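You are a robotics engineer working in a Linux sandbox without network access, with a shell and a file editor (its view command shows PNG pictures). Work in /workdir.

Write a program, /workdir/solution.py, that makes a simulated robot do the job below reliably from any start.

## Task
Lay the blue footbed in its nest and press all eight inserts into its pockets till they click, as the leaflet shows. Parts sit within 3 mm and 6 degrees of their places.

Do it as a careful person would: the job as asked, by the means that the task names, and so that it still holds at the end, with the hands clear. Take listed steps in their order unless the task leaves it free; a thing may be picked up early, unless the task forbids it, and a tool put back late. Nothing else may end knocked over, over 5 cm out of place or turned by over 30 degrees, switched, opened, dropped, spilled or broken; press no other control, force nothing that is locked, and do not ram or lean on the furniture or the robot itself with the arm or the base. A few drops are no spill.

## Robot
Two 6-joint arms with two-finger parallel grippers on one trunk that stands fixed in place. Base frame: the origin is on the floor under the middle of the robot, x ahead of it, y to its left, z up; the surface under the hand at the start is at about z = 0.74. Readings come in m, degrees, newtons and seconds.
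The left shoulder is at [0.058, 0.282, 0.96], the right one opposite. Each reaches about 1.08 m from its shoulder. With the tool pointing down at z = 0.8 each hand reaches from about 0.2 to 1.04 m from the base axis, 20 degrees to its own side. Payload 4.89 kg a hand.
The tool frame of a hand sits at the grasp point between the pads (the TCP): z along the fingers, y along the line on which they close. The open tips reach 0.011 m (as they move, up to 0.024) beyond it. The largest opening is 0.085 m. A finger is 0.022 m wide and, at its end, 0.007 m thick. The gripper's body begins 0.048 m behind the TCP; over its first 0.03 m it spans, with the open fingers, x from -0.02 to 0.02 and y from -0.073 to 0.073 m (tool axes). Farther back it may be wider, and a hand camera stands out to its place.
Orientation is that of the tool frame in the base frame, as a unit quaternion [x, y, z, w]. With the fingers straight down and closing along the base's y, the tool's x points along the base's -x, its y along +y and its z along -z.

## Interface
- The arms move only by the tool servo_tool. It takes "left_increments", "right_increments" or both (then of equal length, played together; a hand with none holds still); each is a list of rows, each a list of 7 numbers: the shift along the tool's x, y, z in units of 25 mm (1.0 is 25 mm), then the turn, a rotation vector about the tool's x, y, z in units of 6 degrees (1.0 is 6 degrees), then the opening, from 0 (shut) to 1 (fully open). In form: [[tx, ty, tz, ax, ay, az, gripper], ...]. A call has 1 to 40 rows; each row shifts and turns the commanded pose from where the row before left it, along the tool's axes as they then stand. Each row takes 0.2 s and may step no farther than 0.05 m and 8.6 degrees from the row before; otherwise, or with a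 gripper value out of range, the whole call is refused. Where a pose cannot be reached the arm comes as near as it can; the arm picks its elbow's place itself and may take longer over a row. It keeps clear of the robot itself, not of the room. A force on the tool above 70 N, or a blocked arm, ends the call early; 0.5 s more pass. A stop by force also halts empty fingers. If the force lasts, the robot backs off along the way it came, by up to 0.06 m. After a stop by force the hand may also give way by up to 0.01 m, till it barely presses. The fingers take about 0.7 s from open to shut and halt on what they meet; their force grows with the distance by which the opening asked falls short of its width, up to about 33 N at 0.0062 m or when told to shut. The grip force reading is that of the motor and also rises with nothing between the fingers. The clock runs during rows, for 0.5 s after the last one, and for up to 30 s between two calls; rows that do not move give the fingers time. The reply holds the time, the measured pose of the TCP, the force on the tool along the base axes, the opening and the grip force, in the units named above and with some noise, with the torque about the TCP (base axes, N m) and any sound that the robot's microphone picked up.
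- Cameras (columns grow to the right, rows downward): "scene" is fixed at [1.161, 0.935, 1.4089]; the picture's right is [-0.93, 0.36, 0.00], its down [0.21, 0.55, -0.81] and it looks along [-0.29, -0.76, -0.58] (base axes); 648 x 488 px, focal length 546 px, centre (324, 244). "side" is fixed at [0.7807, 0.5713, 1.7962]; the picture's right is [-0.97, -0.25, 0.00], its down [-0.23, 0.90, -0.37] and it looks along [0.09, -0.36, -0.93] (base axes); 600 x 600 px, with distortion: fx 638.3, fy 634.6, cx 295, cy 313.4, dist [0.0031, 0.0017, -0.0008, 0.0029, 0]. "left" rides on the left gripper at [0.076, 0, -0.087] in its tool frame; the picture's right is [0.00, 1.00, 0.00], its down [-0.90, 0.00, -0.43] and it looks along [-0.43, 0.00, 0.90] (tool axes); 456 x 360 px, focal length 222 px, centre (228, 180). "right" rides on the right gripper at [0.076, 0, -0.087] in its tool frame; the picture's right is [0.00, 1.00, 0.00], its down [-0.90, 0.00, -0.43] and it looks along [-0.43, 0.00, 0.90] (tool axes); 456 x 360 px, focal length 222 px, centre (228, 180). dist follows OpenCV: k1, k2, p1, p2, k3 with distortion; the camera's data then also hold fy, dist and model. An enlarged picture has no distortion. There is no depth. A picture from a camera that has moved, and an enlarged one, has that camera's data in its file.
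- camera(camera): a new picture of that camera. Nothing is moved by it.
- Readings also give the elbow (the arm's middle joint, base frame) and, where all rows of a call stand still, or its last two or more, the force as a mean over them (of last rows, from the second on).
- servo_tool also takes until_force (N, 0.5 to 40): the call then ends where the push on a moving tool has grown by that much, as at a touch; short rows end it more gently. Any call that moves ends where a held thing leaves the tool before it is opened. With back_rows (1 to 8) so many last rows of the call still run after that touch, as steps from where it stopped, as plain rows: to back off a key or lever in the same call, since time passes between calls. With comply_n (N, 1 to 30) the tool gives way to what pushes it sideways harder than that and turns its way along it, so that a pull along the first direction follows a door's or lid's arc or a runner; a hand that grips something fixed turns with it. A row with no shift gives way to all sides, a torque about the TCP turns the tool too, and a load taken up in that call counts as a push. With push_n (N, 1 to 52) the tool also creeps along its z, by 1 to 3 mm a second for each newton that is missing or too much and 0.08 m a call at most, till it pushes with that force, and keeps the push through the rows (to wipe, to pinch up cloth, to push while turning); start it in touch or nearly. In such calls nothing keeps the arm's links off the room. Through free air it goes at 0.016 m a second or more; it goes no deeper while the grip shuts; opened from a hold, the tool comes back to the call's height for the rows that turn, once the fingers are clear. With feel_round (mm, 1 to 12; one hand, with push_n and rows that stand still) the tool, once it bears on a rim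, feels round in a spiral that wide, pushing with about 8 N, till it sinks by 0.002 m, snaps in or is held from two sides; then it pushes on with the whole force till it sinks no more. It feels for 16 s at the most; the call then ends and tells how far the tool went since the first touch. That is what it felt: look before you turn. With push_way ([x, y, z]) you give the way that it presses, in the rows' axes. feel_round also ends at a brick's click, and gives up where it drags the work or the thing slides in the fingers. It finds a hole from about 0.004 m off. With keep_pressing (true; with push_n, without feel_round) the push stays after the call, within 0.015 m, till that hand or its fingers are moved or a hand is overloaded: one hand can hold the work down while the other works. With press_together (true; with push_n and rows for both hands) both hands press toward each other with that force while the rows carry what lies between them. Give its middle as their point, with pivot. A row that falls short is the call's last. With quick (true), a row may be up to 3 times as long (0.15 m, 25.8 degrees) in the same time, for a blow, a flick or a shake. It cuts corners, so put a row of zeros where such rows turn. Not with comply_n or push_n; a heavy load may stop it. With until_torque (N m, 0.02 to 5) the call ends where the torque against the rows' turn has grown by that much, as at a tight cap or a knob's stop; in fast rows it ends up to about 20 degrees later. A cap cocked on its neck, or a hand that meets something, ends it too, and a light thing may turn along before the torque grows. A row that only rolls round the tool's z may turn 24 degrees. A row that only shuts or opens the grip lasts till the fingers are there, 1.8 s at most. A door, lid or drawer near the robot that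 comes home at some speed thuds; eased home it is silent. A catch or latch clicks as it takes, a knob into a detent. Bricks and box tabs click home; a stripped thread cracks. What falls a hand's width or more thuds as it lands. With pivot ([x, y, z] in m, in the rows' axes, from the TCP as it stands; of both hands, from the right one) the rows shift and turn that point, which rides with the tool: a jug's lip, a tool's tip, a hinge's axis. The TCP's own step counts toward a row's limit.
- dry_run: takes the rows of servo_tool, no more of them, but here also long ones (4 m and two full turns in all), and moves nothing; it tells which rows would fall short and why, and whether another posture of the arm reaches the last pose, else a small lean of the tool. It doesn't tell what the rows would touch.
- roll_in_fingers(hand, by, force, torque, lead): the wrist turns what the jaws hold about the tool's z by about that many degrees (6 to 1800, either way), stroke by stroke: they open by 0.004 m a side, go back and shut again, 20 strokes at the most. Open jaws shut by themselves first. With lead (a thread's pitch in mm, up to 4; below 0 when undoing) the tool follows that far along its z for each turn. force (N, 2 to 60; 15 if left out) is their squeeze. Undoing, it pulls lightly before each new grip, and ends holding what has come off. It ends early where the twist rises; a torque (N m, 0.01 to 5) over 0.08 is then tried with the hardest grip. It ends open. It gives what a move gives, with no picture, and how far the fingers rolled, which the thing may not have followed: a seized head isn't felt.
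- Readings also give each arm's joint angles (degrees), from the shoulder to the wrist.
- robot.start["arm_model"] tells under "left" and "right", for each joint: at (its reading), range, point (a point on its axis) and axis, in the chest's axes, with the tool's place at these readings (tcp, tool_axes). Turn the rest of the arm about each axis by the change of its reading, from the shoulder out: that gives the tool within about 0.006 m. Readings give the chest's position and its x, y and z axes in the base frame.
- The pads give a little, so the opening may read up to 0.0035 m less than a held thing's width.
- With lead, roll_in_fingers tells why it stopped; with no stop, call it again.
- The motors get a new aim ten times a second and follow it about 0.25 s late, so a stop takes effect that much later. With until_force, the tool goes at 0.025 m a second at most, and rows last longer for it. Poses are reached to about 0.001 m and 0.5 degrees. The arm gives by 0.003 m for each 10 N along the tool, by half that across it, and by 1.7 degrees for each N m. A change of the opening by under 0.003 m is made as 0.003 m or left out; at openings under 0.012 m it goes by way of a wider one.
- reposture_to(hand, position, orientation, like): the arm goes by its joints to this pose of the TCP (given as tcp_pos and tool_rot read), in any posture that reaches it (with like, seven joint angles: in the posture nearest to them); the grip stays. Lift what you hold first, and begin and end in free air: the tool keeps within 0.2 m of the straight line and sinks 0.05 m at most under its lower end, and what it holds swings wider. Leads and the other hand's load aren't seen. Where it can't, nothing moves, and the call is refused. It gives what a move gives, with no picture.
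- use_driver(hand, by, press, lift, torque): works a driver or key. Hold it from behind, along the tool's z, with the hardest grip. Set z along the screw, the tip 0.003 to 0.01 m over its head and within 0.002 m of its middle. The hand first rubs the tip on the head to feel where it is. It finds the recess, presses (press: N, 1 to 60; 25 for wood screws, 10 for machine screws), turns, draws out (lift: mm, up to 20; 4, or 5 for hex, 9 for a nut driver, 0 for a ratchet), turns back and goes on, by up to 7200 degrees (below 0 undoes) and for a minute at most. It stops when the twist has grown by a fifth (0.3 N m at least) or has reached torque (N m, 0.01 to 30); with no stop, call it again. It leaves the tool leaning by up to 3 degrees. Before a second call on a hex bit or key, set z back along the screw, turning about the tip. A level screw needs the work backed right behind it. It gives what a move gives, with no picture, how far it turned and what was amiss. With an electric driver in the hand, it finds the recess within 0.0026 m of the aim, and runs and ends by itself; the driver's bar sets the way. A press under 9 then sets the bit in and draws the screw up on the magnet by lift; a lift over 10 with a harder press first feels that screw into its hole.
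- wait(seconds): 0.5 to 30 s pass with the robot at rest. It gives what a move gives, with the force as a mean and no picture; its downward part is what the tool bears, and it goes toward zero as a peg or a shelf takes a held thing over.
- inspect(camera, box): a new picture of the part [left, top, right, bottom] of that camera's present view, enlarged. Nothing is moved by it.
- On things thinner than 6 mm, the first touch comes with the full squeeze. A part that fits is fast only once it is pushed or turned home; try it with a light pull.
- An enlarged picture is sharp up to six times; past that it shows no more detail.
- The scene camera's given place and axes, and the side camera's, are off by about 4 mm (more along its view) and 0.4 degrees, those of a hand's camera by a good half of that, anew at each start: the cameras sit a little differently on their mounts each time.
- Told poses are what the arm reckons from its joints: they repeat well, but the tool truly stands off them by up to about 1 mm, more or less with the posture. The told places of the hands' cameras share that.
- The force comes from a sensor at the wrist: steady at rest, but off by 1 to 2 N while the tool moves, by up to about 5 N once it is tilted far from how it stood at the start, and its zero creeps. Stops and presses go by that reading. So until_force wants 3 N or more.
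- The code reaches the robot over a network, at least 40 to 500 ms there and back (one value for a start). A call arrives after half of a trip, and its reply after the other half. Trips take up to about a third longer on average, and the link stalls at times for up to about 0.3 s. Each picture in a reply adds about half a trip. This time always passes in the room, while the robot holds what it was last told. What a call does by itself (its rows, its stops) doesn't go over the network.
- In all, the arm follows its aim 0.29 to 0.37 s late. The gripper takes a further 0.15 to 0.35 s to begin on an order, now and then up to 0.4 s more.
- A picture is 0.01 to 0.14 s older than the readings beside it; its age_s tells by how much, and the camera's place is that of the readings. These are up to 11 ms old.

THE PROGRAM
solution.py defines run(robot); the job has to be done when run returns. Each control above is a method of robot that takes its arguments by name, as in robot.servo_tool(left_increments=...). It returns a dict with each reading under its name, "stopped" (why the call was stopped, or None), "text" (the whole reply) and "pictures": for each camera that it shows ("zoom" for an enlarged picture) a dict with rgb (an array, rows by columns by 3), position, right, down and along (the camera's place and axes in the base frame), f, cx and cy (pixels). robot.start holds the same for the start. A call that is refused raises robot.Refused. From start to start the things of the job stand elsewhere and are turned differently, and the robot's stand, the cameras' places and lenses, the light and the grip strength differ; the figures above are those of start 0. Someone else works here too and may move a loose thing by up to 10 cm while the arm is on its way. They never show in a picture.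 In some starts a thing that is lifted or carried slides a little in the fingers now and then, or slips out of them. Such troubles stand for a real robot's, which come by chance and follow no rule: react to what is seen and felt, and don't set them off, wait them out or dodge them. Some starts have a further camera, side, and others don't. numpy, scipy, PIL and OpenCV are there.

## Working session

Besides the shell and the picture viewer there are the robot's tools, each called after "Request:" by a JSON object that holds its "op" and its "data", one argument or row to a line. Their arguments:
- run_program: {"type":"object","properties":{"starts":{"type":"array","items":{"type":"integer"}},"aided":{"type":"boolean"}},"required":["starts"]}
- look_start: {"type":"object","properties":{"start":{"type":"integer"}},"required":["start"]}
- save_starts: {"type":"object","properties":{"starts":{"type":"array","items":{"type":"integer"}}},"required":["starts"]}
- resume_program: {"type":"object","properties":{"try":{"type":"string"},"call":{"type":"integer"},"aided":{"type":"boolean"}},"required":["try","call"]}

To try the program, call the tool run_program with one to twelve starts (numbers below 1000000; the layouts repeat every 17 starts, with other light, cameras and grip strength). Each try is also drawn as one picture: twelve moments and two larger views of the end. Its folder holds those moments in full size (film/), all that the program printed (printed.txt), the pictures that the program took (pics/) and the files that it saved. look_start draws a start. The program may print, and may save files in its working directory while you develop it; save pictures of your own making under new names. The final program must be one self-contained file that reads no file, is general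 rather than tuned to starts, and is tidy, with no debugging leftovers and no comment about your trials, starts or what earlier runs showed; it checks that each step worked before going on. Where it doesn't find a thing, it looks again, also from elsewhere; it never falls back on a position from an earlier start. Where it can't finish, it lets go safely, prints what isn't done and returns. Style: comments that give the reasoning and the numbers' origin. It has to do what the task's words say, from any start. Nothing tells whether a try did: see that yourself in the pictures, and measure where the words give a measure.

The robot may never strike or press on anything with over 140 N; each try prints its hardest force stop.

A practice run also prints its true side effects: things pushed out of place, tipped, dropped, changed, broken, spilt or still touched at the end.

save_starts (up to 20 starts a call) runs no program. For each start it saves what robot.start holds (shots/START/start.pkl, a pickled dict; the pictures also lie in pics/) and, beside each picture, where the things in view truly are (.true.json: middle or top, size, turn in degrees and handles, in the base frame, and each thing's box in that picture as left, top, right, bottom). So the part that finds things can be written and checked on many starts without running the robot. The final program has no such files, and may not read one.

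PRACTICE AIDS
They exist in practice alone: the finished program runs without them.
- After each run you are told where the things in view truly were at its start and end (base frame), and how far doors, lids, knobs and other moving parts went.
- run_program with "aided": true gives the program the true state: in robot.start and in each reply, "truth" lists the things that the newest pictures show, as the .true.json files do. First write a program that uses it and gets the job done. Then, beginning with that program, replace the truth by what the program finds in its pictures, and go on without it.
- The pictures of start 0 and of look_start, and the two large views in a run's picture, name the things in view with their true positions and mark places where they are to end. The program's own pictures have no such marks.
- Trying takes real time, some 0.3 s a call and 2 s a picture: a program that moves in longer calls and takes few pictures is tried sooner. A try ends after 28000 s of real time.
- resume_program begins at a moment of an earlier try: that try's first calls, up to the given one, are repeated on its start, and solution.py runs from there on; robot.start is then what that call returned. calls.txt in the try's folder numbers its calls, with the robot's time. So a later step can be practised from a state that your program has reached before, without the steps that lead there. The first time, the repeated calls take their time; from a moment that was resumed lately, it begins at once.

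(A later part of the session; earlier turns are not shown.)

```bash
cd /workdir; cat src/80_job.py
```

```text
# --------------------------------------------------------------------------------------- job
TABLE = 0.74    # as told; the height that is worked with is felt on the nest
# Hand poses from which the camera covers the table; 1.06 m is over the leaflet's top edge.
SURVEYS = [
    [Pose([0.62, 0.12, 1.08], pointing_down(0, -8)), Pose([0.80, 0.05, 1.06], pointing_down(0)),
     Pose([0.88, 0.38, 1.06], pointing_down(0, 10))],
    [Pose([0.85, 0.55, 1.06], pointing_down(-40, 10)), Pose([0.65, 0.35, 1.06], pointing_down(-40)),
     Pose([0.60, 0.00, 1.06], pointing_down(-40))],
]
OUTLOOK = Pose([0.70, 0.12, 1.08], pointing_down(-10, 35))  # shows what stands at the table's far side
PARKED = [0.36, -0.36, 1.08]    # the right hand, out of the left one's way and view
# Heights over the table on which things lie flat.
FOOTBED_LEVELS = [0, BOARD.thick, NEST_PLATE.thick, FOOTBED_BOARD.thick]
INSERT_LEVELS = [0, BOARD.thick, NEST_PLATE.thick, NEST_PLATE.thick + FOOTBED.thick - POCKET_DEPTH,
                 NEST_PLATE.thick + FOOTBED.thick]
LIKELY = 0.85   # search score: a perfect match gets 2, its edges or its colour alone at most 1
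ROUNDS = 14     # allowed for each step; bringing a part nearer or turning it over takes one


def misfit(pose, home, part):
    """How far a part is from its home: sideways and up (m), in yaw and in tilt (degrees)."""
    off = home.inverse() @ pose
    yaw = min(abs(wrap(off.yaw - twin)) for twin in part.twins) if part.twins else 0.0
    return np.hypot(*off.t[:2]), off.t[2], yaw, off.tilt


def resting(part, pose, z):
    """The pose, raised or lowered so that the part's lowest point is at the height z."""
    return pose.raised(z - (pose @ part.corners)[:, 2].min())


class Job:
    def __init__(self, robot):
        self.robot = robot
        self.arm = Arm(robot, "left")
        self.eye = Eye(self.arm)
        self.room = Room(self.arm, TABLE)
        self.hand = Hand(self.arm, self.eye, self.room)
        self.prepared = False
        self.nest = None        # the pose of its plate, while that is known
        self.bed = None         # the footbed's pose, while it is known to lie in the nest
        self.seated = []        # the slots that are done
        self.clicked = set()    # the slots whose inserts were heard to snap
        self.stubborn = None    # the slot that has just been pressed in vain
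        self.upended = None     # a rib that isn't right side up: where it lies, which way its top faces
        self.doubts = 0         # looks in a row that haven't found the footbed in its nest
        self.views = []         # the latest survey
        self.cast = np.zeros(2)
        self.last_seen = {}     # by part
        self.shunned = []       # holds that have failed, as (part, tool pose)
        self.setbacks = 0

    # Finding things

    def survey(self, poses):
        self.arm.jaws, self.views = FULLY_OPEN, []
        for pose in poses:
            self.hand.travel(pose)
            self.views.append(self.eye.wide())
        self.cast = colour_cast(self.views)

    def loose(self, views, part, z=None):
        """Likely places of the part in these views, other than where it is already seated."""
        z = z or self.room.table + {FOOTBED: 0.02, NEST_MARK: 0.012}.get(part, 0.014)
        floor = 0.5 if part is NEST_MARK else LIKELY    # the mark has no colour of its own
        known = [self.bed @ slot.place for slot in self.seated if slot.part is part and self.bed]
        found = []
        for score, pose in best_places(views, part, z, self.cast, 4):
            if score > floor and all(np.linalg.norm((pose.t - other.t)[:2]) > 0.012 for other in known + found):
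                found.append(pose)
        return found

    def leads(self, part):
        """Places worth a closer look: where it was last, then what old and new surveys show."""
        if part in self.last_seen:
            yield self.last_seen[part].t
        for poses in [None] + SURVEYS:
            if poses:
                self.survey(poses)
            yield from [pose.t for pose in self.loose(self.views, part)[:3]]

    def locate(self, part):
        """Finds a part and measures it from two sides. Returns its shape as it lies, its pose, and the views."""
        distance = 0.2 if part.radius < 0.1 else 0.27
        side = (0, 25, -25)[self.setbacks % 3]  # new sides after each setback
        for lead in self.leads(part):
            self.hand.look_from(lead, distance, side - 28)
            around = self.eye.wide()
            hits = self.loose([around], part, lead[2])
            if not hits:
                continue
            near = next((hit for hit in hits if np.linalg.norm((hit.t - lead)[:2]) < 0.02), hits[0])
            if np.linalg.norm((near.t - lead)[:2]) > 0.02:
                self.hand.look_from(near.t, distance, side - 28)
                around = self.eye.wide()
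            views = [around if part is FOOTBED else self.hand.picture(part, near, 0.02)]
            self.hand.look_from(near.t, distance, side + 28)
            views.append(self.hand.picture(part, near, 0.02))
            guesses = [(part, part.all_edges)]
            if part is RIB_PART:
                guesses.append((RIB_ON_SIDE, RIB_ON_SIDE.all_edges))
            if self.over_bed(near):
                guesses.append((part, part.edges))  # a pocket hides the foot
            shape, edges, pose, share = max(((*guess, *exact_pose(*guess, views, near.t, self.cast))
                                             for guess in guesses), key=lambda result: result[3])
            # An empty pocket has an insert's outline, too, but doesn't stand over the footbed.
            lowest = self.bed.t[2] + 1.5 * MM if self.over_bed(pose) else self.room.table + 5 * MM
            if share > 0.55 and lowest < pose.t[2] < self.room.table + 0.05:
                self.last_seen[part] = pose = self.levelled(shape, edges, pose, share, views)
                self.note_inserts([around], shape, pose)
                return shape, pose, views
        raise Setback("it can't be found")

    def over_bed(self, pose):
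        return self.bed is not None and FOOTBED.covers(self.bed.inverse() @ pose.t)

    def levelled(self, part, edges, pose, share, views):
        """Most parts lie flat on something of known height; two views tell it only to a millimetre."""
        most_tilt, levels = (2, FOOTBED_LEVELS) if part is FOOTBED else (6, INSERT_LEVELS)
        if pose.tilt < most_tilt:
            flat, agrees = fit(edges, Pose.flat(pose.t, pose.yaw), within(1, 1, 0.01, 1), views, 2 * MM)
            if agrees > share - 0.1:
                top = min(self.room.table + part.thick + np.array(levels), key=lambda z: abs(z - flat.t[2]))
                return flat.at_height(top) if abs(top - flat.t[2]) < 2.5 * MM else flat
        return pose

    def find_mark(self):
        """The pose of the mark on the nest."""
        for lead in self.leads(NEST_MARK):
            self.hand.look_from(lead, 0.25, 0)
            view = self.eye.wide()
            covers = [self.last_seen[FOOTBED] @ FOOTBED.corners] if FOOTBED in self.last_seen else []
            stiffness = within(10, 0.3 if self.prepared else 5, 0.2, 4)
            marks = [fit(NEST_MARK.edges, pose, stiffness, [view], 8 * MM, covers)
                     for pose in self.loose([view], NEST_MARK)]
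            mark, share = max(marks, key=lambda result: result[1], default=(None, 0))
            if share > 0.65:
                return Pose.flat(mark.t, mark.yaw)
        raise Setback("the nest can't be found")

    # Keeping track of what stands where

    def note_inserts(self, views, wanted=None, at=None, name="inserts"):
        """Enters the loose inserts as obstacles; wide views place them to about 2 mm."""
        self.room.solids[name] = solids = []
        for part in {slot.part for slot in SLOTS if slot not in self.seated}:
            count = sum(slot.part is part and slot not in self.seated for slot in SLOTS)
            for pose in self.loose(views, part)[:count]:
                if not wanted or not wanted.covers(at.inverse() @ pose.t):
                    solids.append(Solid(part, pose.raised(3 * MM), 2 * MM))

    def note_bed(self, pose):
        """Seated inserts are entered 1 mm low: a finger that sets a neighbour may come down on them."""
        self.bed = pose
        FOOTBED.fill(self.seated)
        self.room.solids["footbed"] = [] if pose is None else (
            [Solid(FOOTBED, pose)] + [Solid(slot.part, pose @ slot.place.raised(-MM)) for slot in self.seated])

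    def note_nest(self, pose):
        self.nest = self.last_seen[NEST_MARK] = pose
        self.room.solids["nest"] = [Solid(NEST_PLATE, pose)] + [Solid(PIN, pose @ pin) for pin in PIN_PLACES]
        self.room.ground = np.vstack([self.room.ground, pose @ NEST_PLATE.corners])

    def note_surroundings(self, outlook):
        """Enters the leaflet, the inserts' board, the mat and the crumpled cloth."""
        room = self.room
        leaflet, share = find_leaflet([outlook] + self.views, room.table)
        if share < 0.4:
            raise Setback("the leaflet, which the hand has to keep clear of, can't be found")
        room.solids["leaflet"] = [Solid(LEAFLET, leaflet)]
        room.table_yaw = leaflet.yaw    # it stands along the table's far side
        room.ground = find_patch(self.views, "mat", room.table, self.cast)
        cloth = find_patch(self.views, "yellow", room.table + 0.02, self.cast)
        if len(cloth):
            middle = cloth.mean(0)
            heap = Part("yellow", resample((cloth - middle)[:, :2], 5 * MM), thick=0.06)
            room.solids["cloth"] = [Solid(heap, Pose(middle).at_height(room.table + heap.thick))]
        boards = [fit(BOARD.edges, pose, within(10, 0.5, 0.1, 4), self.views, 8 * MM)
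                  for _, pose in best_places(self.views, BOARD, room.table + BOARD.thick, self.cast)[:6]]
        board, share = max(boards, key=lambda result: result[1])
        if share > 0.5:
            board = Pose.flat([*board.t[:2], room.table + BOARD.thick], board.yaw)
            room.solids["board"] = [Solid(BOARD, board)]
            room.ground = np.vstack([room.ground, board @ BOARD.corners])

    def free_places(self, part, pose, count, suits=lambda place: True):
        self.note_inserts(self.views, name="inserts in the survey")
        places = ((cost, place) for cost, place in self.room.free_places(part, pose) if suits(place))
        places = list(itertools.islice(places, count))
        del self.room.solids["inserts in the survey"]
        return places

    def plan(self, part, pose, grips, goals):
        return self.room.plan(pose, grips, goals, [tool for other, tool in self.shunned if other is part])

    def take(self, part, pose, plan):
        """The hold counts as failed until the part has been let go where it should be."""
        if not plan:
            raise Setback("there is no way to take it")
        self.shunned.append((part, pose @ plan.hold))
        self.hand.take(part, pose, plan)

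    def bring(self, part, shape, pose, plan):
        self.take(shape, pose, plan)
        self.last_seen[part] = self.hand.set_down(plan.goal)
        self.shunned.pop()

    # Getting ready

    def prepare(self):
        """Surveys the table, feels its height on the nest, and calibrates the camera there."""
        hand, eye = self.hand, self.eye
        eye.mount, self.arm.jaws = Pose(), FULLY_OPEN
        hand.travel(OUTLOOK.shifted([0, (0, 0.15, -0.1)[self.setbacks % 3], 0]))
        outlook = eye.wide()
        self.survey(SURVEYS[self.setbacks % 2])
        self.note_surroundings(outlook)
        mark = self.find_mark()
        height = hand.touch(mark @ [[x, 0.005, 0] for x in (0, -0.04, 0.04, -0.08, 0.08)])
        views, self.arm.jaws = [], FULLY_OPEN
        for yaw in (80, 0, -80):
            hand.travel(hand.within_bounds(Pose(mark.t + 0.05 * direction(yaw) + 0.1 * UP, pointing_down(yaw))))
            views.append(eye.wide())
        mark = eye.calibrate(views, NEST_MARK.edges, mark.at_height(height) @ MARK_PLACE)
        if min(fit(NEST_MARK.edges, mark, within(0.1, 0.1, 0.05, 0.05), [view], MM)[1] for view in views) < 0.6:
            raise Setback("the views of the nest don't agree")
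        self.room.table = height - NEST_PLATE.thick
        for view in [outlook] + self.views:
            view.camera = view.told @ eye.mount
        self.note_surroundings(outlook)
        self.note_nest(mark @ MARK_PLACE.inverse())
        self.prepared = True

    # The footbed

    def lay_footbed(self):
        """One round of it: finds it in the nest, or lays it there, or brings it nearer."""
        room = self.room
        _, pose, views = self.locate(FOOTBED)
        self.doubts = 0 if self.lies_in_nest(pose, views) else self.doubts + 1
        if not self.doubts:
            return
        if self.seated and self.doubts < 4:     # squeezing it would pop the inserts out
            raise Setback("it doesn't seem to lie in its nest")
        if self.nest is None:
            self.note_nest(self.find_mark().at_height(room.table + NEST_PLATE.thick))
        if "footbed's board" not in room.solids:
            room.solids["footbed's board"] = [Solid(FOOTBED_BOARD, pose.raised(-FOOTBED.thick))]
            room.ground = np.vstack([room.ground, pose @ FOOTBED.corners])

        def by_waist(place, most_lean):
            plan = room.plan(place, GRIPS[FOOTBED], [(0, self.nest @ BED_PLACE)])
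            return plan if plan and plan.hold.tilt < most_lean else None

        plan = by_waist(pose, 18)
        if plan:
            self.hand.take(FOOTBED, pose, plan)
            self.last_seen[FOOTBED] = self.set_in_nest()
        else:
            places = self.free_places(FOOTBED, pose, 30, lambda place: by_waist(place, 10))
            self.bring(FOOTBED, FOOTBED, pose, self.plan(FOOTBED, pose, GRIPS[FOOTBED] + RIM_GRIPS, places))

    def lies_in_nest(self, pose, views):
        """Whether the plate shows all round the footbed, which lies flat on it between the pins."""
        under = Pose.flat([*pose.t[:2], self.room.table + NEST_PLATE.thick], pose.yaw)
        nest, share = fit(NEST_PLATE.edges, under, within(3, 0.3, 0.1, 2), views, 4 * MM, [pose @ FOOTBED.corners])
        side, up, yaw, tilt = misfit(pose, nest @ BED_PLACE, FOOTBED)
        if share < 0.5 or side > 2.5 * MM or abs(up) > 1.7 * MM or yaw > 1.5 or tilt > 1.2:
            return False
        self.note_nest(under)
        self.note_bed(under @ BED_PLACE)
        return True

    def set_in_nest(self):
        """Sets the held footbed between the pins and lets go. Returns where it then lies.

        It hides the nest from straight above, so the last look is from 8 cm to the side.
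        """
        hand = self.hand
        for _ in range(3):
            tools = [hand.aloft(hand.tool_for(self.nest @ Pose([0, y, 0.02]))) for y in (0.08, -0.08)]
            hand.travel(min(tools, key=lambda tool: np.linalg.norm(tool.t - self.arm.pose.t)
                            + (not self.room.allows(tool))))
            view = self.eye.wide()
            mark, share = fit(NEST_MARK.edges, self.nest @ MARK_PLACE, within(3, 0.2, 0.1, 1), [view],
                              4 * MM, [hand.measure_load(view)])
            if share < 0.6:
                self.nest = None
                raise Setback("the nest is no longer where it was")
            home = mark @ MARK_PLACE.inverse() @ BED_PLACE
            hand.travel(hand.tool_for(home))
            hand.measure_load(self.eye.wide())
            if hand.lower(home.raised(-MM)) < 3.5 * MM:     # the pins are 11 mm high
                break
        return hand.let_go()

    def measure_bed(self, view, cover):
        """Takes the footbed's place from the view that shows the insert, so that its errors cancel."""
        pose, share = fit(FOOTBED.all_edges, self.bed, within(2, 0.01, 0.01, 0.5), [view], 3 * MM, [cover])
        if share < 0.5:
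            raise Setback("the footbed is no longer where it was")
        self.note_bed(pose)

    # The inserts

    def insert(self, slot):
        """One round of it: sets it and presses it home, or else lays it so that this can be done."""
        part = slot.part
        shape, pose, _ = self.locate(part)
        top = self.top_of(shape, pose)
        stubborn, self.stubborn = self.stubborn, None
        upright = top[2] > 0
        if upright:
            for other in SLOTS:
                if other.part is part and other not in (*self.seated, stubborn) and self.in_pocket(other, pose):
                    return self.press(other)
            plan = self.plan(part, pose, GRIPS[part], self.entries(slot))
            if plan:
                self.take(part, pose, plan)
                self.clicked.discard(slot)
                if not self.in_pocket(slot, self.enter(slot, self.bed.inverse() @ plan.goal)):
                    raise Setback("it lies beside its pocket")
                self.shunned.pop()
                return self.press(slot)
        places = self.free_places(shape, pose, 60)
        plan = not upright and self.plan(shape, pose, GRIPS[shape], self.rolls(shape, places, top))
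        sunk = self.over_bed(pose) and pose.t[2] < self.bed.t[2] + POCKET_DEPTH
        grips = GRIPS[shape] + (POCKET_GRIPS[shape] if sunk else [])
        self.bring(part, shape, pose, plan or self.plan(shape, pose, grips, places))
        laid = self.last_seen[part]
        self.upended = None if upright else (laid.t, laid.R @ top)

    def top_of(self, shape, pose):
        """Which way the insert's top faces, in the frame of its pose.

        A rib looks the same on both faces, but clicks only right side up. Unless better is known,
        one that lies flat counts as right, and one on its side as having rolled off the board.
        """
        way = UP
        if self.upended and shape.colour == "white" and np.linalg.norm(pose.t - self.upended[0]) < 0.025:
            way = self.upended[1]
        elif shape is RIB_ON_SIDE and "board" in self.room.solids:
            way = self.room.solids["board"][0].side_toward(pose.t)
        axis = np.array([0.0, 1.0, 0.0]) if shape is RIB_ON_SIDE else UP
        return axis if way @ pose.R @ axis >= 0 else -axis

    def rolls(self, shape, places, top):
        """Goals that turn a rib's top a quarter turn upward: taken with the hand leaning one way,
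        it is put down with the hand leaning the other way, past its tipping point of 37 or 53 degrees."""
        return [(cost + gap / 2, resting(shape, place @ Pose(R=turn([roll, 0, 0])), self.room.table + gap * MM))
                for cost, place in places for roll in (-64, 64) if roll * top[1] >= 0 for gap in (2, 4, 6)]

    def tipped(self, slot, pose, degrees, depth=0.0):
        """The pose, tipped so that the hand leans outward, at that depth in the pocket."""
        across = direction(heading(pose.t - self.arm.base) - 90)
        return resting(slot.part, Pose(pose.t, turn(degrees * across) @ pose.R), self.bed.t[2] + slot.rim - depth)

    def entries(self, slot):
        """Poses in which the insert may be let go, with their costs.

        Best is level and 1 mm into the pocket or more. For a far pocket it may be tipped
        outward with the hand, and next to seated inserts it may have to drop from the rim.
        """
        home = self.bed @ slot.place
        return [(2 * tip + 6 * (1 - depth), self.tipped(slot, home @ Pose(R=turn(yaw * UP)), tip, depth * MM))
                for yaw in slot.part.twins or range(0, 360, 15) for tip in (0, 3, 6) for depth in (1, 0)]

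    def enter(self, slot, place):
        """Sets the held insert into its pocket and lets go. Returns where it then lies.

        `place` is the planned pose in the footbed's frame. Where the insert lands on the rim,
        it is tried again a little to each side, along the pads, where the camera is least sure.
        """
        arm, hand, part = self.arm, self.hand, slot.part
        for aside in (0, 0.7 * MM, -0.7 * MM, 0):
            hand.travel(hand.tool_for(self.bed @ place))
            view = self.eye.close((self.bed @ place).t + 0.008 * UP, 0.055)
            self.measure_bed(view, hand.measure_load(view))
            goal = (self.bed @ place).shifted(aside * arm.aim.R[:, 0])
            rims = [self.tipped(slot, goal, tip) for tip in (0, 2, 4)]
            rim = next((rim for rim in rims if arm.reaches(hand.tool_for(rim))), rims[-1])
            # As deep as the fingers allow, but short of the snap.
            fingers = hand.tool_for(rim) @ hand_points(arm.jaws, hand.grip.loose)
            depth = np.clip(self.room.gap(fingers) - 0.5 * MM, MM, slot.rim + 3.5 * MM)
            sunk = depth - hand.lower(rim.raised(-depth))
            if sunk < -3 * MM:
                raise Setback("it can't be brought down to its pocket")
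            if sunk > min(0.7 * MM, depth - 0.6 * MM):
                break
        pose = self.last_seen[part] = hand.let_go()
        view = hand.picture(part, pose, 0.025)
        # It has dropped to its snap, or else it has stayed where it was let go.
        pose, share = max((fit(part.edges, prior, within(1.5, 1, 4, 3 if part.twins else 0.01), [view], 3 * MM)
                           for prior in (pose.at_height((self.bed @ slot.place).t[2] + SNAP), pose)),
                          key=lambda result: result[1])
        if share < 0.5:
            raise Setback("it isn't where it was let go")
        self.measure_bed(view, pose @ part.corners)
        return pose

    def in_pocket(self, slot, pose):
        side, up, yaw, tilt = misfit(pose, self.bed @ slot.place, slot.part)
        return side < 2.5 * MM and up < POCKET_DEPTH + 2 * MM and yaw < 5 and tilt < 15

    def press(self, slot):
        """Presses on the insert's middle with the fingertips, harder each time, until it snaps."""
        arm, home = self.arm, self.bed @ slot.place
        arm.jaws = 0.024 if slot.part is RING_PART else 0.0     # the ring is pressed on both sides
        roll = arm.posture(arm.aim)[1]
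        tool = min((fingertips_on(home.t, yaw, lean, arm.jaws) for yaw in range(0, 360, 15) for lean in range(0, 17, 2)),
                   key=lambda tool: self.room.trouble(tool, arm.jaws) + tool.tilt / 4
                   + abs(arm.posture(tool)[1] - roll) / 200)
        self.hand.travel(tool)
        self.hand.move(tool.raised(0.012))
        for force in (18, 32):
            arm.feel(tool.raised(-0.012), force)
            if arm.heard("snap", "click"):
                self.clicked.add(slot)
                break
        proud = arm.pose.t[2] - tool.t[2]
        self.hand.move(self.hand.aloft(tool))
        if slot not in self.clicked:
            self.stubborn = slot
            if slot.part is RIB_PART and proud < SNAP / 2:  # it went down with nothing to snap past
                self.upended = home.t, -UP
            raise Setback("it didn't click")
        if abs(proud) > 1.25 * SNAP:
            raise Setback("it isn't down in its pocket")
        self.upended = None
        self.seated.append(slot)
        self.last_seen.pop(slot.part, None)
        # After the last insert the footbed is looked at once more.
        self.note_bed(self.bed if len(self.seated) < len(SLOTS) else None)

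    # The whole

    def clear_hand(self):
        """Puts back what the hand still holds after a setback, and rises."""
        hand, arm = self.hand, self.arm
        if hand.part:
            part = RIB_PART if hand.part is RIB_ON_SIDE else hand.part
            self.last_seen[part] = hand.set_down(hand.origin) if arm.gripping else arm.pose @ hand.held
            hand.part = None
        hand.move(hand.aloft(arm.aim))

    def next_step(self):
        if self.arm.heard("pop"):   # an insert has come loose, so all are pressed again
            self.seated.clear()
            self.note_bed(None)
        if not self.prepared:
            return "find the nest", self.prepare
        if self.bed is None:
            return "lay the footbed in its nest", self.lay_footbed
        for slot in SLOTS:
            if slot not in self.seated:
                return f"press in the {slot.name}", functools.partial(self.insert, slot)
        return None, None

    def work(self):
        """Does the steps in their order. Returns the step at which it had to give up, or None."""
        rounds, tidy = collections.Counter(), True
        while True:
            name, step = self.next_step()
            if step is None or rounds[name] == ROUNDS:
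                return name
            rounds[name] += 1
            try:
                if not tidy:
                    self.clear_hand()
                tidy = False
                step()
                tidy = True
            except (Setback, self.robot.Refused) as setback:
                print(f"To {name}: {setback}.")
                self.setbacks += 1
                self.arm.aim = self.arm.pose
                self.note_bed(None)     # it may have been moved, so it is looked at again
            if self.bed:
                rounds["lay the footbed in its nest"] = 0

    def withdraw(self):
        try:
            self.clear_hand()
            self.hand.travel(SURVEYS[0][0])
        except (Setback, self.robot.Refused) as setback:
            print(f"To withdraw the hand: {setback}.")


def run(robot):
    right = Arm(robot, "right")
    right.line(Pose(PARKED, right.pose.R), step=0.045)
    job = Job(robot)
    undone = job.work()
    job.withdraw()
    missing = ", ".join(slot.name for slot in SLOTS if slot not in job.seated)
    print(f"Could not {undone}. Inserts not pressed in: {missing or 'none'}." if undone
          else "The footbed lies in its nest with all eight inserts clicked home.")
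```

```bash
cd /workdir; cat src/00_head.py src/10_geometry.py src/20_parts.py src/30_arm.py
```

```text
"""Lay the blue footbed in its nest and press the eight inserts into its pockets."""
import collections
import functools
import itertools

import cv2
import numpy as np
from scipy.optimize import least_squares
from scipy.spatial.transform import Rotation

# ---------------------------------------------------------------------------------- geometry
MM = 0.001
UP = np.array([0.0, 0.0, 1.0])


def turn(vector):
    """Rotation matrix of a rotation vector in degrees."""
    return Rotation.from_rotvec(np.radians(vector)).as_matrix()


def turn_vector(matrix):
    """Rotation vector, in degrees, of a rotation matrix."""
    return np.degrees(Rotation.from_matrix(matrix).as_rotvec())


def heading(vector):
    return np.degrees(np.arctan2(vector[1], vector[0]))


def direction(degrees):
    return np.array([np.cos(np.radians(degrees)), np.sin(np.radians(degrees)), 0.0])


def wrap(degrees):
    return (degrees + 180) % 360 - 180


def lift(points, z=0.0):
    """Plane points as points in space."""
    return np.column_stack([points, np.full(len(points), z)])


class Pose:
    """A rigid placement; `@` chains it with another one or carries points along."""

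    def __init__(self, t=(0, 0, 0), R=np.eye(3)):
        self.t, self.R = np.array(t, float), np.array(R, float)

    @classmethod
    def flat(cls, t, yaw):
        return cls(t, turn(yaw * UP))

    def __matmul__(self, other):
        if isinstance(other, Pose):
            return Pose(self @ other.t, self.R @ other.R)
        return np.asarray(other) @ self.R.T + self.t

    def inverse(self):
        return Pose(-self.t @ self.R, self.R.T)

    def shifted(self, shift):
        return Pose(self.t + shift, self.R)

    def raised(self, height):
        return self.shifted(height * UP)

    def at_height(self, z):
        return self.raised(z - self.t[2])

    def offset_from(self, other):
        """Shift (m) and turn (degrees), in base axes, that lead from `other` to this pose."""
        return self.t - other.t, turn_vector(self.R @ other.R.T)

    def toward(self, other, share):
        shift, spin = other.offset_from(self)
        return Pose(self.t + share * shift, turn(share * spin) @ self.R)

    @property
    def yaw(self):
        return heading(self.R[:, 0])

    @property
    def tilt(self):
        """Degrees by which the z axis is off the vertical, whether it points up or down."""
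        return np.degrees(np.arccos(min(1.0, abs(self.R[2, 2]))))


def resample(polygon, step):
    """Evenly spaced points round a closed polygon, counter-clockwise."""
    if cv2.contourArea(np.float32(polygon), True) < 0:
        polygon = polygon[::-1]
    closed = np.vstack([polygon, polygon[:1]])
    way = np.r_[0, np.cumsum(np.linalg.norm(np.diff(closed, axis=0), axis=1))]
    at = np.linspace(0, way[-1], int(round(way[-1] / step)), endpoint=False)
    return np.column_stack([np.interp(at, way, closed[:, i]) for i in (0, 1)])


def outward(outline):
    """Outward normals of a counter-clockwise outline."""
    along = np.roll(outline, -1, 0) - np.roll(outline, 1, 0)
    along /= np.linalg.norm(along, axis=1, keepdims=True)
    return np.column_stack([along[:, 1], -along[:, 0]])


def traced(text, step=MM):
    """An outline from corner points written as "x,y x,y ..." in millimetres."""
    return resample(MM * np.array([pair.split(",") for pair in text.split()], float), step)


def circle(diameter):
    angles = np.linspace(0, 2 * np.pi, 96, endpoint=False)
    return diameter / 2 * np.column_stack([np.cos(angles), np.sin(angles)])


def rectangle(length, width, step=MM):
    return resample(np.array([[-1, -1], [1, -1], [1, 1], [-1, 1]]) * [length / 2, width / 2], step)


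class Edges:
    """Points on the edges of level faces, with normals that point away from the face.

    Points below z = 0 mark the foot of the side wall.
    """

    def __init__(self, points, normals):
        self.points, self.normals = points, normals

    @classmethod
    def of(cls, outline, holes=(), foot=0.0, raised=()):
        """The face lies at z = 0; `raised` are the outlines of further faces, with their heights."""
        loops = [(outline, 1, 0.0)] + [(hole, -1, 0.0) for hole in holes] + [(loop, 1, z) for loop, z in raised]
        if foot:
            loops.append((outline, 1, -foot))
        points = np.vstack([lift(loop, z) for loop, _, z in loops])
        return cls(points, np.vstack([lift(sign * outward(loop)) for loop, sign, _ in loops]))

    def squashed(self, middle, axis, scale):
        """The edges of a soft part that is pressed together along the axis."""
        shrink = (1 - scale) * np.outer((self.points - middle) @ axis, axis * [1, 1, 0])
        return Edges(self.points - shrink, self.normals)


# ------------------------------------------------------------------------------------- parts
# Outlines were traced in enlarged hand-camera pictures. A thing's frame has its origin in the
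# middle of its top face, z up and x toward the toe.
SOLE = traced("""
    137.5,1.5 137.2,5.5 136.2,11.5 134.5,17.2 132.8,20.9 130.8,24.3 128.4,27.5 125.7,30.5
    121.0,34.3 116.0,37.6 110.7,40.3 103.3,43.5 97.7,45.5 90.0,47.9 86.1,48.8 76.3,50.6
    72.3,50.9 60.3,50.4 52.3,49.4 44.4,48.0 15.0,41.9 1.2,39.3 -8.8,38.1 -18.8,37.4 -28.8,37.6
    -38.8,38.7 -50.7,40.6 -72.4,44.6 -82.3,46.0 -88.3,46.4 -96.3,46.5 -102.3,45.6 -106.2,44.8
    -110.1,43.7 -115.6,41.3 -119.1,39.3 -122.3,37.0 -126.8,33.0 -130.7,28.4 -132.9,25.0
    -134.8,21.5 -136.8,15.8 -137.1,13.8 -137.5,9.7 -137.4,7.7 -137.0,5.7 -135.3,-0.1 -132.5,-5.4
    -128.9,-10.2 -124.6,-14.4 -119.8,-18.0 -114.5,-20.8 -108.9,-23.0 -101.2,-25.0 -93.3,-26.3
    -65.3,-28.4 -57.3,-29.3 -51.3,-30.2 -33.7,-34.0 3.2,-43.7 18.8,-47.2 26.7,-48.7 34.7,-49.8
    40.6,-50.4 48.6,-50.9 54.6,-50.9 60.6,-50.7 70.6,-49.8 74.6,-49.2 84.3,-46.8 90.0,-45.0
    101.3,-40.8 104.8,-38.9 113.3,-33.5 119.8,-28.7 125.7,-23.4 129.6,-18.8 133.0,-13.8
    134.8,-10.2 136.7,-4.5 137.1,-2.5""", 2 * MM)
RIB = traced("""
    -27.9,2.4 -27.9,-2.4 -27.6,-3.7 -26.9,-4.9 -25.7,-5.7 -24.4,-5.95 24.4,-5.95 25.7,-5.7
    26.9,-4.9 27.6,-3.7 27.9,-2.4 27.9,2.4 27.6,3.7 26.9,4.9 25.7,5.7 24.4,5.95 -24.4,5.95
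    -25.7,5.7 -26.9,4.9 -27.6,3.7""")
GREEN = traced("""
    26.0,18.6 24.9,19.9 24.2,20.3 23.4,20.7 22.6,20.9 21.8,20.9 18.5,20.8 16.1,20.6 5.6,19.2
    1.6,18.5 -21.4,13.1 -23.9,12.6 -24.6,12.4 -25.3,11.9 -25.9,11.4 -26.3,10.7 -26.6,9.9
    -26.8,8.3 -26.9,6.6 -26.9,-14.5 -26.7,-16.2 -26.4,-17.8 -26.1,-18.5 -25.6,-19.2 -25.0,-19.7
    -24.4,-20.2 -23.6,-20.5 -22.9,-20.7 -21.2,-20.9 21.9,-20.9 23.5,-20.5 24.2,-20.2 24.8,-19.7
    25.9,-18.5 26.2,-17.9 26.7,-16.3 26.9,-14.7 26.9,16.3 26.7,17.1""")
YELLOW = traced("""
    -21.5,18.4 -22.0,17.7 -22.4,17.0 -22.6,16.2 -22.9,14.7 -22.9,-11.9 -22.7,-13.5 -22.3,-15.1
    -22.0,-15.9 -21.5,-16.6 -20.9,-17.1 -18.6,-18.1 -17.0,-18.6 -11.4,-19.3 -5.8,-19.7 6.3,-20.1
    18.4,-19.2 20.0,-18.7 20.7,-18.3 21.9,-17.2 22.3,-16.5 22.5,-15.7 22.9,-13.3 22.9,14.1
    22.7,15.7 22.3,17.2 21.9,17.9 20.8,19.0 20.1,19.4 19.4,19.7 17.8,20.0 17.0,20.1 -17.0,20.1
    -18.6,19.9 -19.4,19.8 -20.2,19.4 -20.9,19.0""")
PURPLE = traced("""
    -21.4,16.6 -21.8,15.9 -22.0,15.1 -22.2,13.5 -22.2,-12.9 -22.0,-14.5 -21.8,-15.3 -21.4,-16.0
    -20.3,-17.2 -19.6,-17.7 -18.8,-18.0 -18.0,-18.2 -16.4,-18.4 16.5,-18.4 18.1,-18.3 19.7,-17.8
    20.4,-17.4 21.4,-16.2 22.0,-14.7 22.3,-13.1 22.3,-3.2 21.9,-1.7 21.3,-0.2 20.9,0.5 20.4,1.1
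    14.2,6.6 12.8,7.4 7.0,10.6 -12.2,17.7 -13.8,18.0 -17.9,18.4 -18.7,18.4 -19.5,18.2 -20.2,17.7""")
PINK = traced("""
    -21.7,-16.5 -20.7,-17.8 -20.2,-18.4 -19.6,-18.8 -18.8,-19.1 -18.0,-19.2 -16.4,-19.0
    -14.1,-18.4 -4.2,-14.6 0.9,-12.1 4.3,-10.0 13.7,-3.6 19.1,1.2 20.7,3.0 21.1,3.7 22.2,5.9
    22.4,6.7 22.4,7.5 21.9,14.8 21.6,16.4 21.2,17.1 20.8,17.7 20.1,18.2 19.4,18.6 18.6,18.8
    17.0,19.1 -16.2,19.2 -17.9,19.0 -18.7,18.9 -20.2,18.2 -20.8,17.7 -21.8,16.4 -22.1,15.7
    -22.3,14.9 -22.4,13.3 -22.4,-13.4 -22.2,-15.0""")


class Part:
    """A prism: the outline of its top face and its thickness.

    `twins` are the turns about z, in degrees, that leave it the same; None if it is round.
    """

    def __init__(self, colour, outline, thick=9 * MM, holes=(), twins=(0,), sharp_foot=True):
        self.colour, self.outline, self.thick, self.twins = colour, outline, thick, twins
        self.holes = holes
        self.edges = Edges.of(outline, holes)
        self.all_edges = Edges.of(outline, holes, thick * sharp_foot)
        self.radius = np.linalg.norm(outline, axis=1).max()
        self.corners = np.vstack([lift(outline[::2]), lift(outline[::2], -thick)])

    def covers(self, point):
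        """Whether a point of its own frame lies within the outline, give or take 3 mm."""
        return cv2.pointPolygonTest(np.float32(self.outline), (point[0], point[1]), True) > -3 * MM


class Slot:
    """An insert, the place of its middle in the footbed, and the height of its pocket's rim (mm)."""

    def __init__(self, name, part, x, y, rim=0):
        self.name, self.part, self.rim = name, part, rim * MM
        self.place = Pose([x * MM, y * MM, part.thick - POCKET_DEPTH])
        self.pocket = part.outline + PLAY * outward(part.outline) + self.place.t[:2]


class Footbed(Part):
    def __init__(self):
        self.slots = [slot for slot in SLOTS if not slot.rim]
        super().__init__("blue", SOLE, holes=[slot.pocket for slot in self.slots], sharp_foot=False)

    def fill(self, seated):
        """Seated inserts hide their pockets' rims, and show their own edges instead."""
        self.all_edges = Edges.of(
            SOLE, [slot.pocket for slot in self.slots if slot not in seated],
            raised=[(slot.part.outline + slot.place.t[:2], slot.place.t[2]) for slot in seated])


POCKET_DEPTH = 6 * MM   # the blue layer; it lies on a 3 mm base
SNAP = 1.2 * MM         # an insert that has dropped in stands so proud, until it is pressed
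PLAY = 0.6 * MM         # between an insert and its pocket, on each side
RING_PART = Part("orange", circle(40.8 * MM), holes=[circle(19.2 * MM)], twins=None)
PLUG_PART = Part("red", circle(18 * MM), thick=12 * MM, twins=None, sharp_foot=False)
RIB_PART = Part("white", RIB, twins=(0, 180))
RIB_ON_SIDE = Part("white", rectangle(55 * MM, 9 * MM), thick=11.9 * MM, twins=(0, 180))
YELLOW_PART, GREEN_PART = Part("yellow", YELLOW), Part("green", GREEN)
PINK_PART, PURPLE_PART = Part("pink", PINK), Part("purple", PURPLE)
SLOTS = [  # in the order of the leaflet
    Slot("heel ring", RING_PART, -98.1, 10.3),
    Slot("heel plug", PLUG_PART, -98.1, 10.3, rim=3),   # its pocket is the hole in the ring
    Slot("first arch rib", RIB_PART, -36.1, 11.7),
    Slot("second arch rib", RIB_PART, -36.1, -7.4),
    Slot("yellow ball cushion", YELLOW_PART, 49.0, -24.2),
    Slot("green ball cushion", GREEN_PART, 44.9, 23.2),
    Slot("pink toe cushion", PINK_PART, 101.5, -20.5),
    Slot("purple toe cushion", PURPLE_PART, 101.4, 23.4),
]
FOOTBED = Footbed()
BOARD = Part("not blue", rectangle(0.17, 0.25, 4 * MM), thick=8 * MM, twins=(0, 180))
# The board under the footbed lies at a slant to it; this covers it either way.
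FOOTBED_BOARD = Part("not blue", rectangle(0.30, 0.20, 4 * MM), thick=16 * MM)

# The nest is a plate with a dark sole printed on it and six pins round that.
NEST_PLATE = Part("not blue", rectangle(0.306, 0.127, 2 * MM), thick=12 * MM)
NEST_MARK = Part("not blue", SOLE - 0.3 * MM * outward(SOLE))
MARK_PLACE = Pose([0, 0, 0.6 * MM])     # the print stands a little over what the fingers feel
BED_PLACE = Pose([0, 0, FOOTBED.thick])
PIN = Part("not blue", circle(8 * MM), thick=11 * MM)
PIN_PLACES = [Pose([x * MM, y * MM, PIN.thick])
              for x, y in ((-142, 9), (142, 2.5), (-95, -31), (-98, 51), (72, -55), (74, 55))]

# The leaflet is an A3 sheet that leans back by 28 degrees, on a stand. Its frame lies in the
# sheet, in the middle of the lower edge, with y up the sheet.
LEAFLET = Part("white", rectangle(0.42, 0.297, 4 * MM) + [0, 0.297 / 2], thick=0.1)
LEAFLET_LEAN = Pose(R=turn([90 - 28, 0, 0]))


# --------------------------------------------------------------------------------------- arm
FULLY_OPEN = 0.085
PAD_HALF_WIDTH = 0.011
FINGER_THICK = 0.007
MOST_STRETCH = 0.811    # the two long links measure 0.817 m together
MOST_ROLL = 170         # the last joint ends at 175 degrees


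def tip_reach(opening):
    """How far the fingertips stand beyond the TCP: 11 mm when open, 24 mm when shut.

    The pads swing on 57.5 mm links that stand 37 mm out and 44 mm forward when fully open.
    """
    out = 0.037 - (FULLY_OPEN - opening) / 2
    return 0.011 + np.sqrt(0.0575 ** 2 - out ** 2) - 0.044


def pointing_down(yaw, lean=0.0):
    """Tool axes with the camera behind and the fingers leaning ahead, as seen along `yaw`."""
    return turn(yaw * UP) @ turn([0, -lean, 0]) @ np.diag([-1.0, 1.0, -1.0])


def fingertips_on(point, yaw, lean, opening):
    """The tool's pose with the fingertips on the point; leaning fingers bear on their low edge."""
    R = pointing_down(yaw, lean)
    return Pose(point - R @ [min(lean, 4) * 2.5 * MM, 0, tip_reach(opening)], R)


def in_fingers(points, opening, margin):
    """Which points (tool frame) lie within `margin` of the fingers or their links."""
    x, y, back = abs(points[..., 0]), abs(points[..., 1]), tip_reach(opening) - points[..., 2]
    outer = opening / 2 + FINGER_THICK + 0.2 * np.maximum(back, 0)
    pads = ((x < PAD_HALF_WIDTH + margin) & (back > -margin)
            & (y > opening / 2 - margin) & (y < outer + margin))
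    links = ((x < 0.02 + margin) & (back > 0.036 - margin) & (y < 0.073 + margin)
             & ((y > min(opening / 2, 0.01) - margin) | (points[..., 2] < margin - 0.048)))
    return pads | links


class Arm:
    """Turns poses in the base frame into servo rows, and keeps the newest readings."""

    def __init__(self, robot, side):
        self.robot, self.side = robot, side
        self.sounds = set()         # what the microphone has picked up, until it is dealt with
        self.read(robot.start)
        self.aim = self.pose        # the commanded pose, which the rows build on
        self.jaws = FULLY_OPEN      # the commanded opening
        self.base = np.add(robot.start["chest position"], robot.start["arm_model"][side]["point"][0])

    def read(self, reply):
        def reading(name):
            return reply[f"{self.side}_{name}"]
        self.pose = Pose(reading("tcp_pos"), Rotation.from_quat(reading("tool_rot")).as_matrix())
        self.opening = reading("opening")
        # Empty fingers read under 1 N unless they are shut on each other.
        self.gripping = reading("grip_force") > 2 and self.opening > 3 * MM
        self.stopped = reply.get("stopped")
        for line in reply["text"].splitlines():
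            if line.startswith("heard"):
                self.sounds.update(line.replace(",", " ").split()[1:])

    def heard(self, *sounds):
        """Whether one of the sounds has come since this was last asked."""
        came = self.sounds.intersection(sounds)
        self.sounds -= came
        return bool(came)

    def posture(self, pose):
        """For the left arm: how far the wrist is from the shoulder, and the last joint's angle.

        From the arm's model: the tool is 242 mm long, the wrist 100 mm, and the tool's axis
        passes 134 mm beside the plane of the two long links.
        """
        wrist = pose.t - 0.242 * pose.R[:, 2] - self.base
        swing = heading(wrist) + np.degrees(np.arcsin(0.1341 / max(np.hypot(*wrist[:2]), 0.1341)))
        link = np.cross(direction(swing + 90), pose.R[:, 2])
        link /= np.linalg.norm(link)
        wrist += 0.1 * link
        return np.hypot(wrist @ direction(swing), wrist[2]), heading(link @ pose.R)

    def reaches(self, pose):
        stretch, roll = self.posture(pose)
        return stretch < MOST_STRETCH and abs(roll) < MOST_ROLL

    def follow(self, poses, **guard):
        """One row to each of the poses. Returns whether all were run."""
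        for first in range(0, len(poses), 40):
            path = [self.aim] + poses[first:first + 40]
            steps = [before.inverse() @ after for before, after in zip(path, path[1:])]
            rows = [[*step.t / 0.025, *turn_vector(step.R) / 6, self.jaws / FULLY_OPEN] for step in steps]
            rows = {f"{self.side}_increments": np.array(rows).tolist()}
            self.read(self.robot.servo_tool(**rows, **guard))
            if self.stopped:
                # The commanded pose stays on the path, as far along as the tool got.
                passed = [before.toward(after, share) for before, after in zip(path, path[1:])
                          for share in np.linspace(0, 1, 11)]
                self.aim = min(passed, key=lambda pose: np.linalg.norm(pose.t - self.pose.t))
                return False
            self.aim = path[-1]
        return True

    def line(self, *goals, step=0.02, **guard):
        """Straight from goal to goal in rows of `step` and 7 degrees, and a row to settle in."""
        poses = []
        for start, goal in zip((self.aim, *goals), goals):
            shift, spin = goal.offset_from(start)
            count = int(max(np.linalg.norm(shift) / step, np.linalg.norm(spin) / 7)) + 1
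            poses += [start.toward(goal, (i + 1) / count) for i in range(count)]
        return self.follow(poses + poses[-1:], **guard)

    def feel(self, goal, force=3.0):
        """Goes toward the goal at 10 mm a second. Returns whether it met something."""
        return not self.line(goal, step=2 * MM, until_force=force)

    def trust_reading(self):
        """In free air the tool is where it is commanded, so the reading corrects the books.

        It is taken whole where it is off by more than the arm's 1 mm and 0.5 degrees.
        """
        shift, spin = self.pose.offset_from(self.aim)
        astray = np.linalg.norm(shift) > 1.3 * MM or np.linalg.norm(spin) > 0.7
        self.aim = self.aim.toward(self.pose, 1.0 if astray else 0.3)

    def set_jaws(self, opening):
        self.jaws = float(np.clip(opening, 0, FULLY_OPEN))
        self.follow([self.aim])
```

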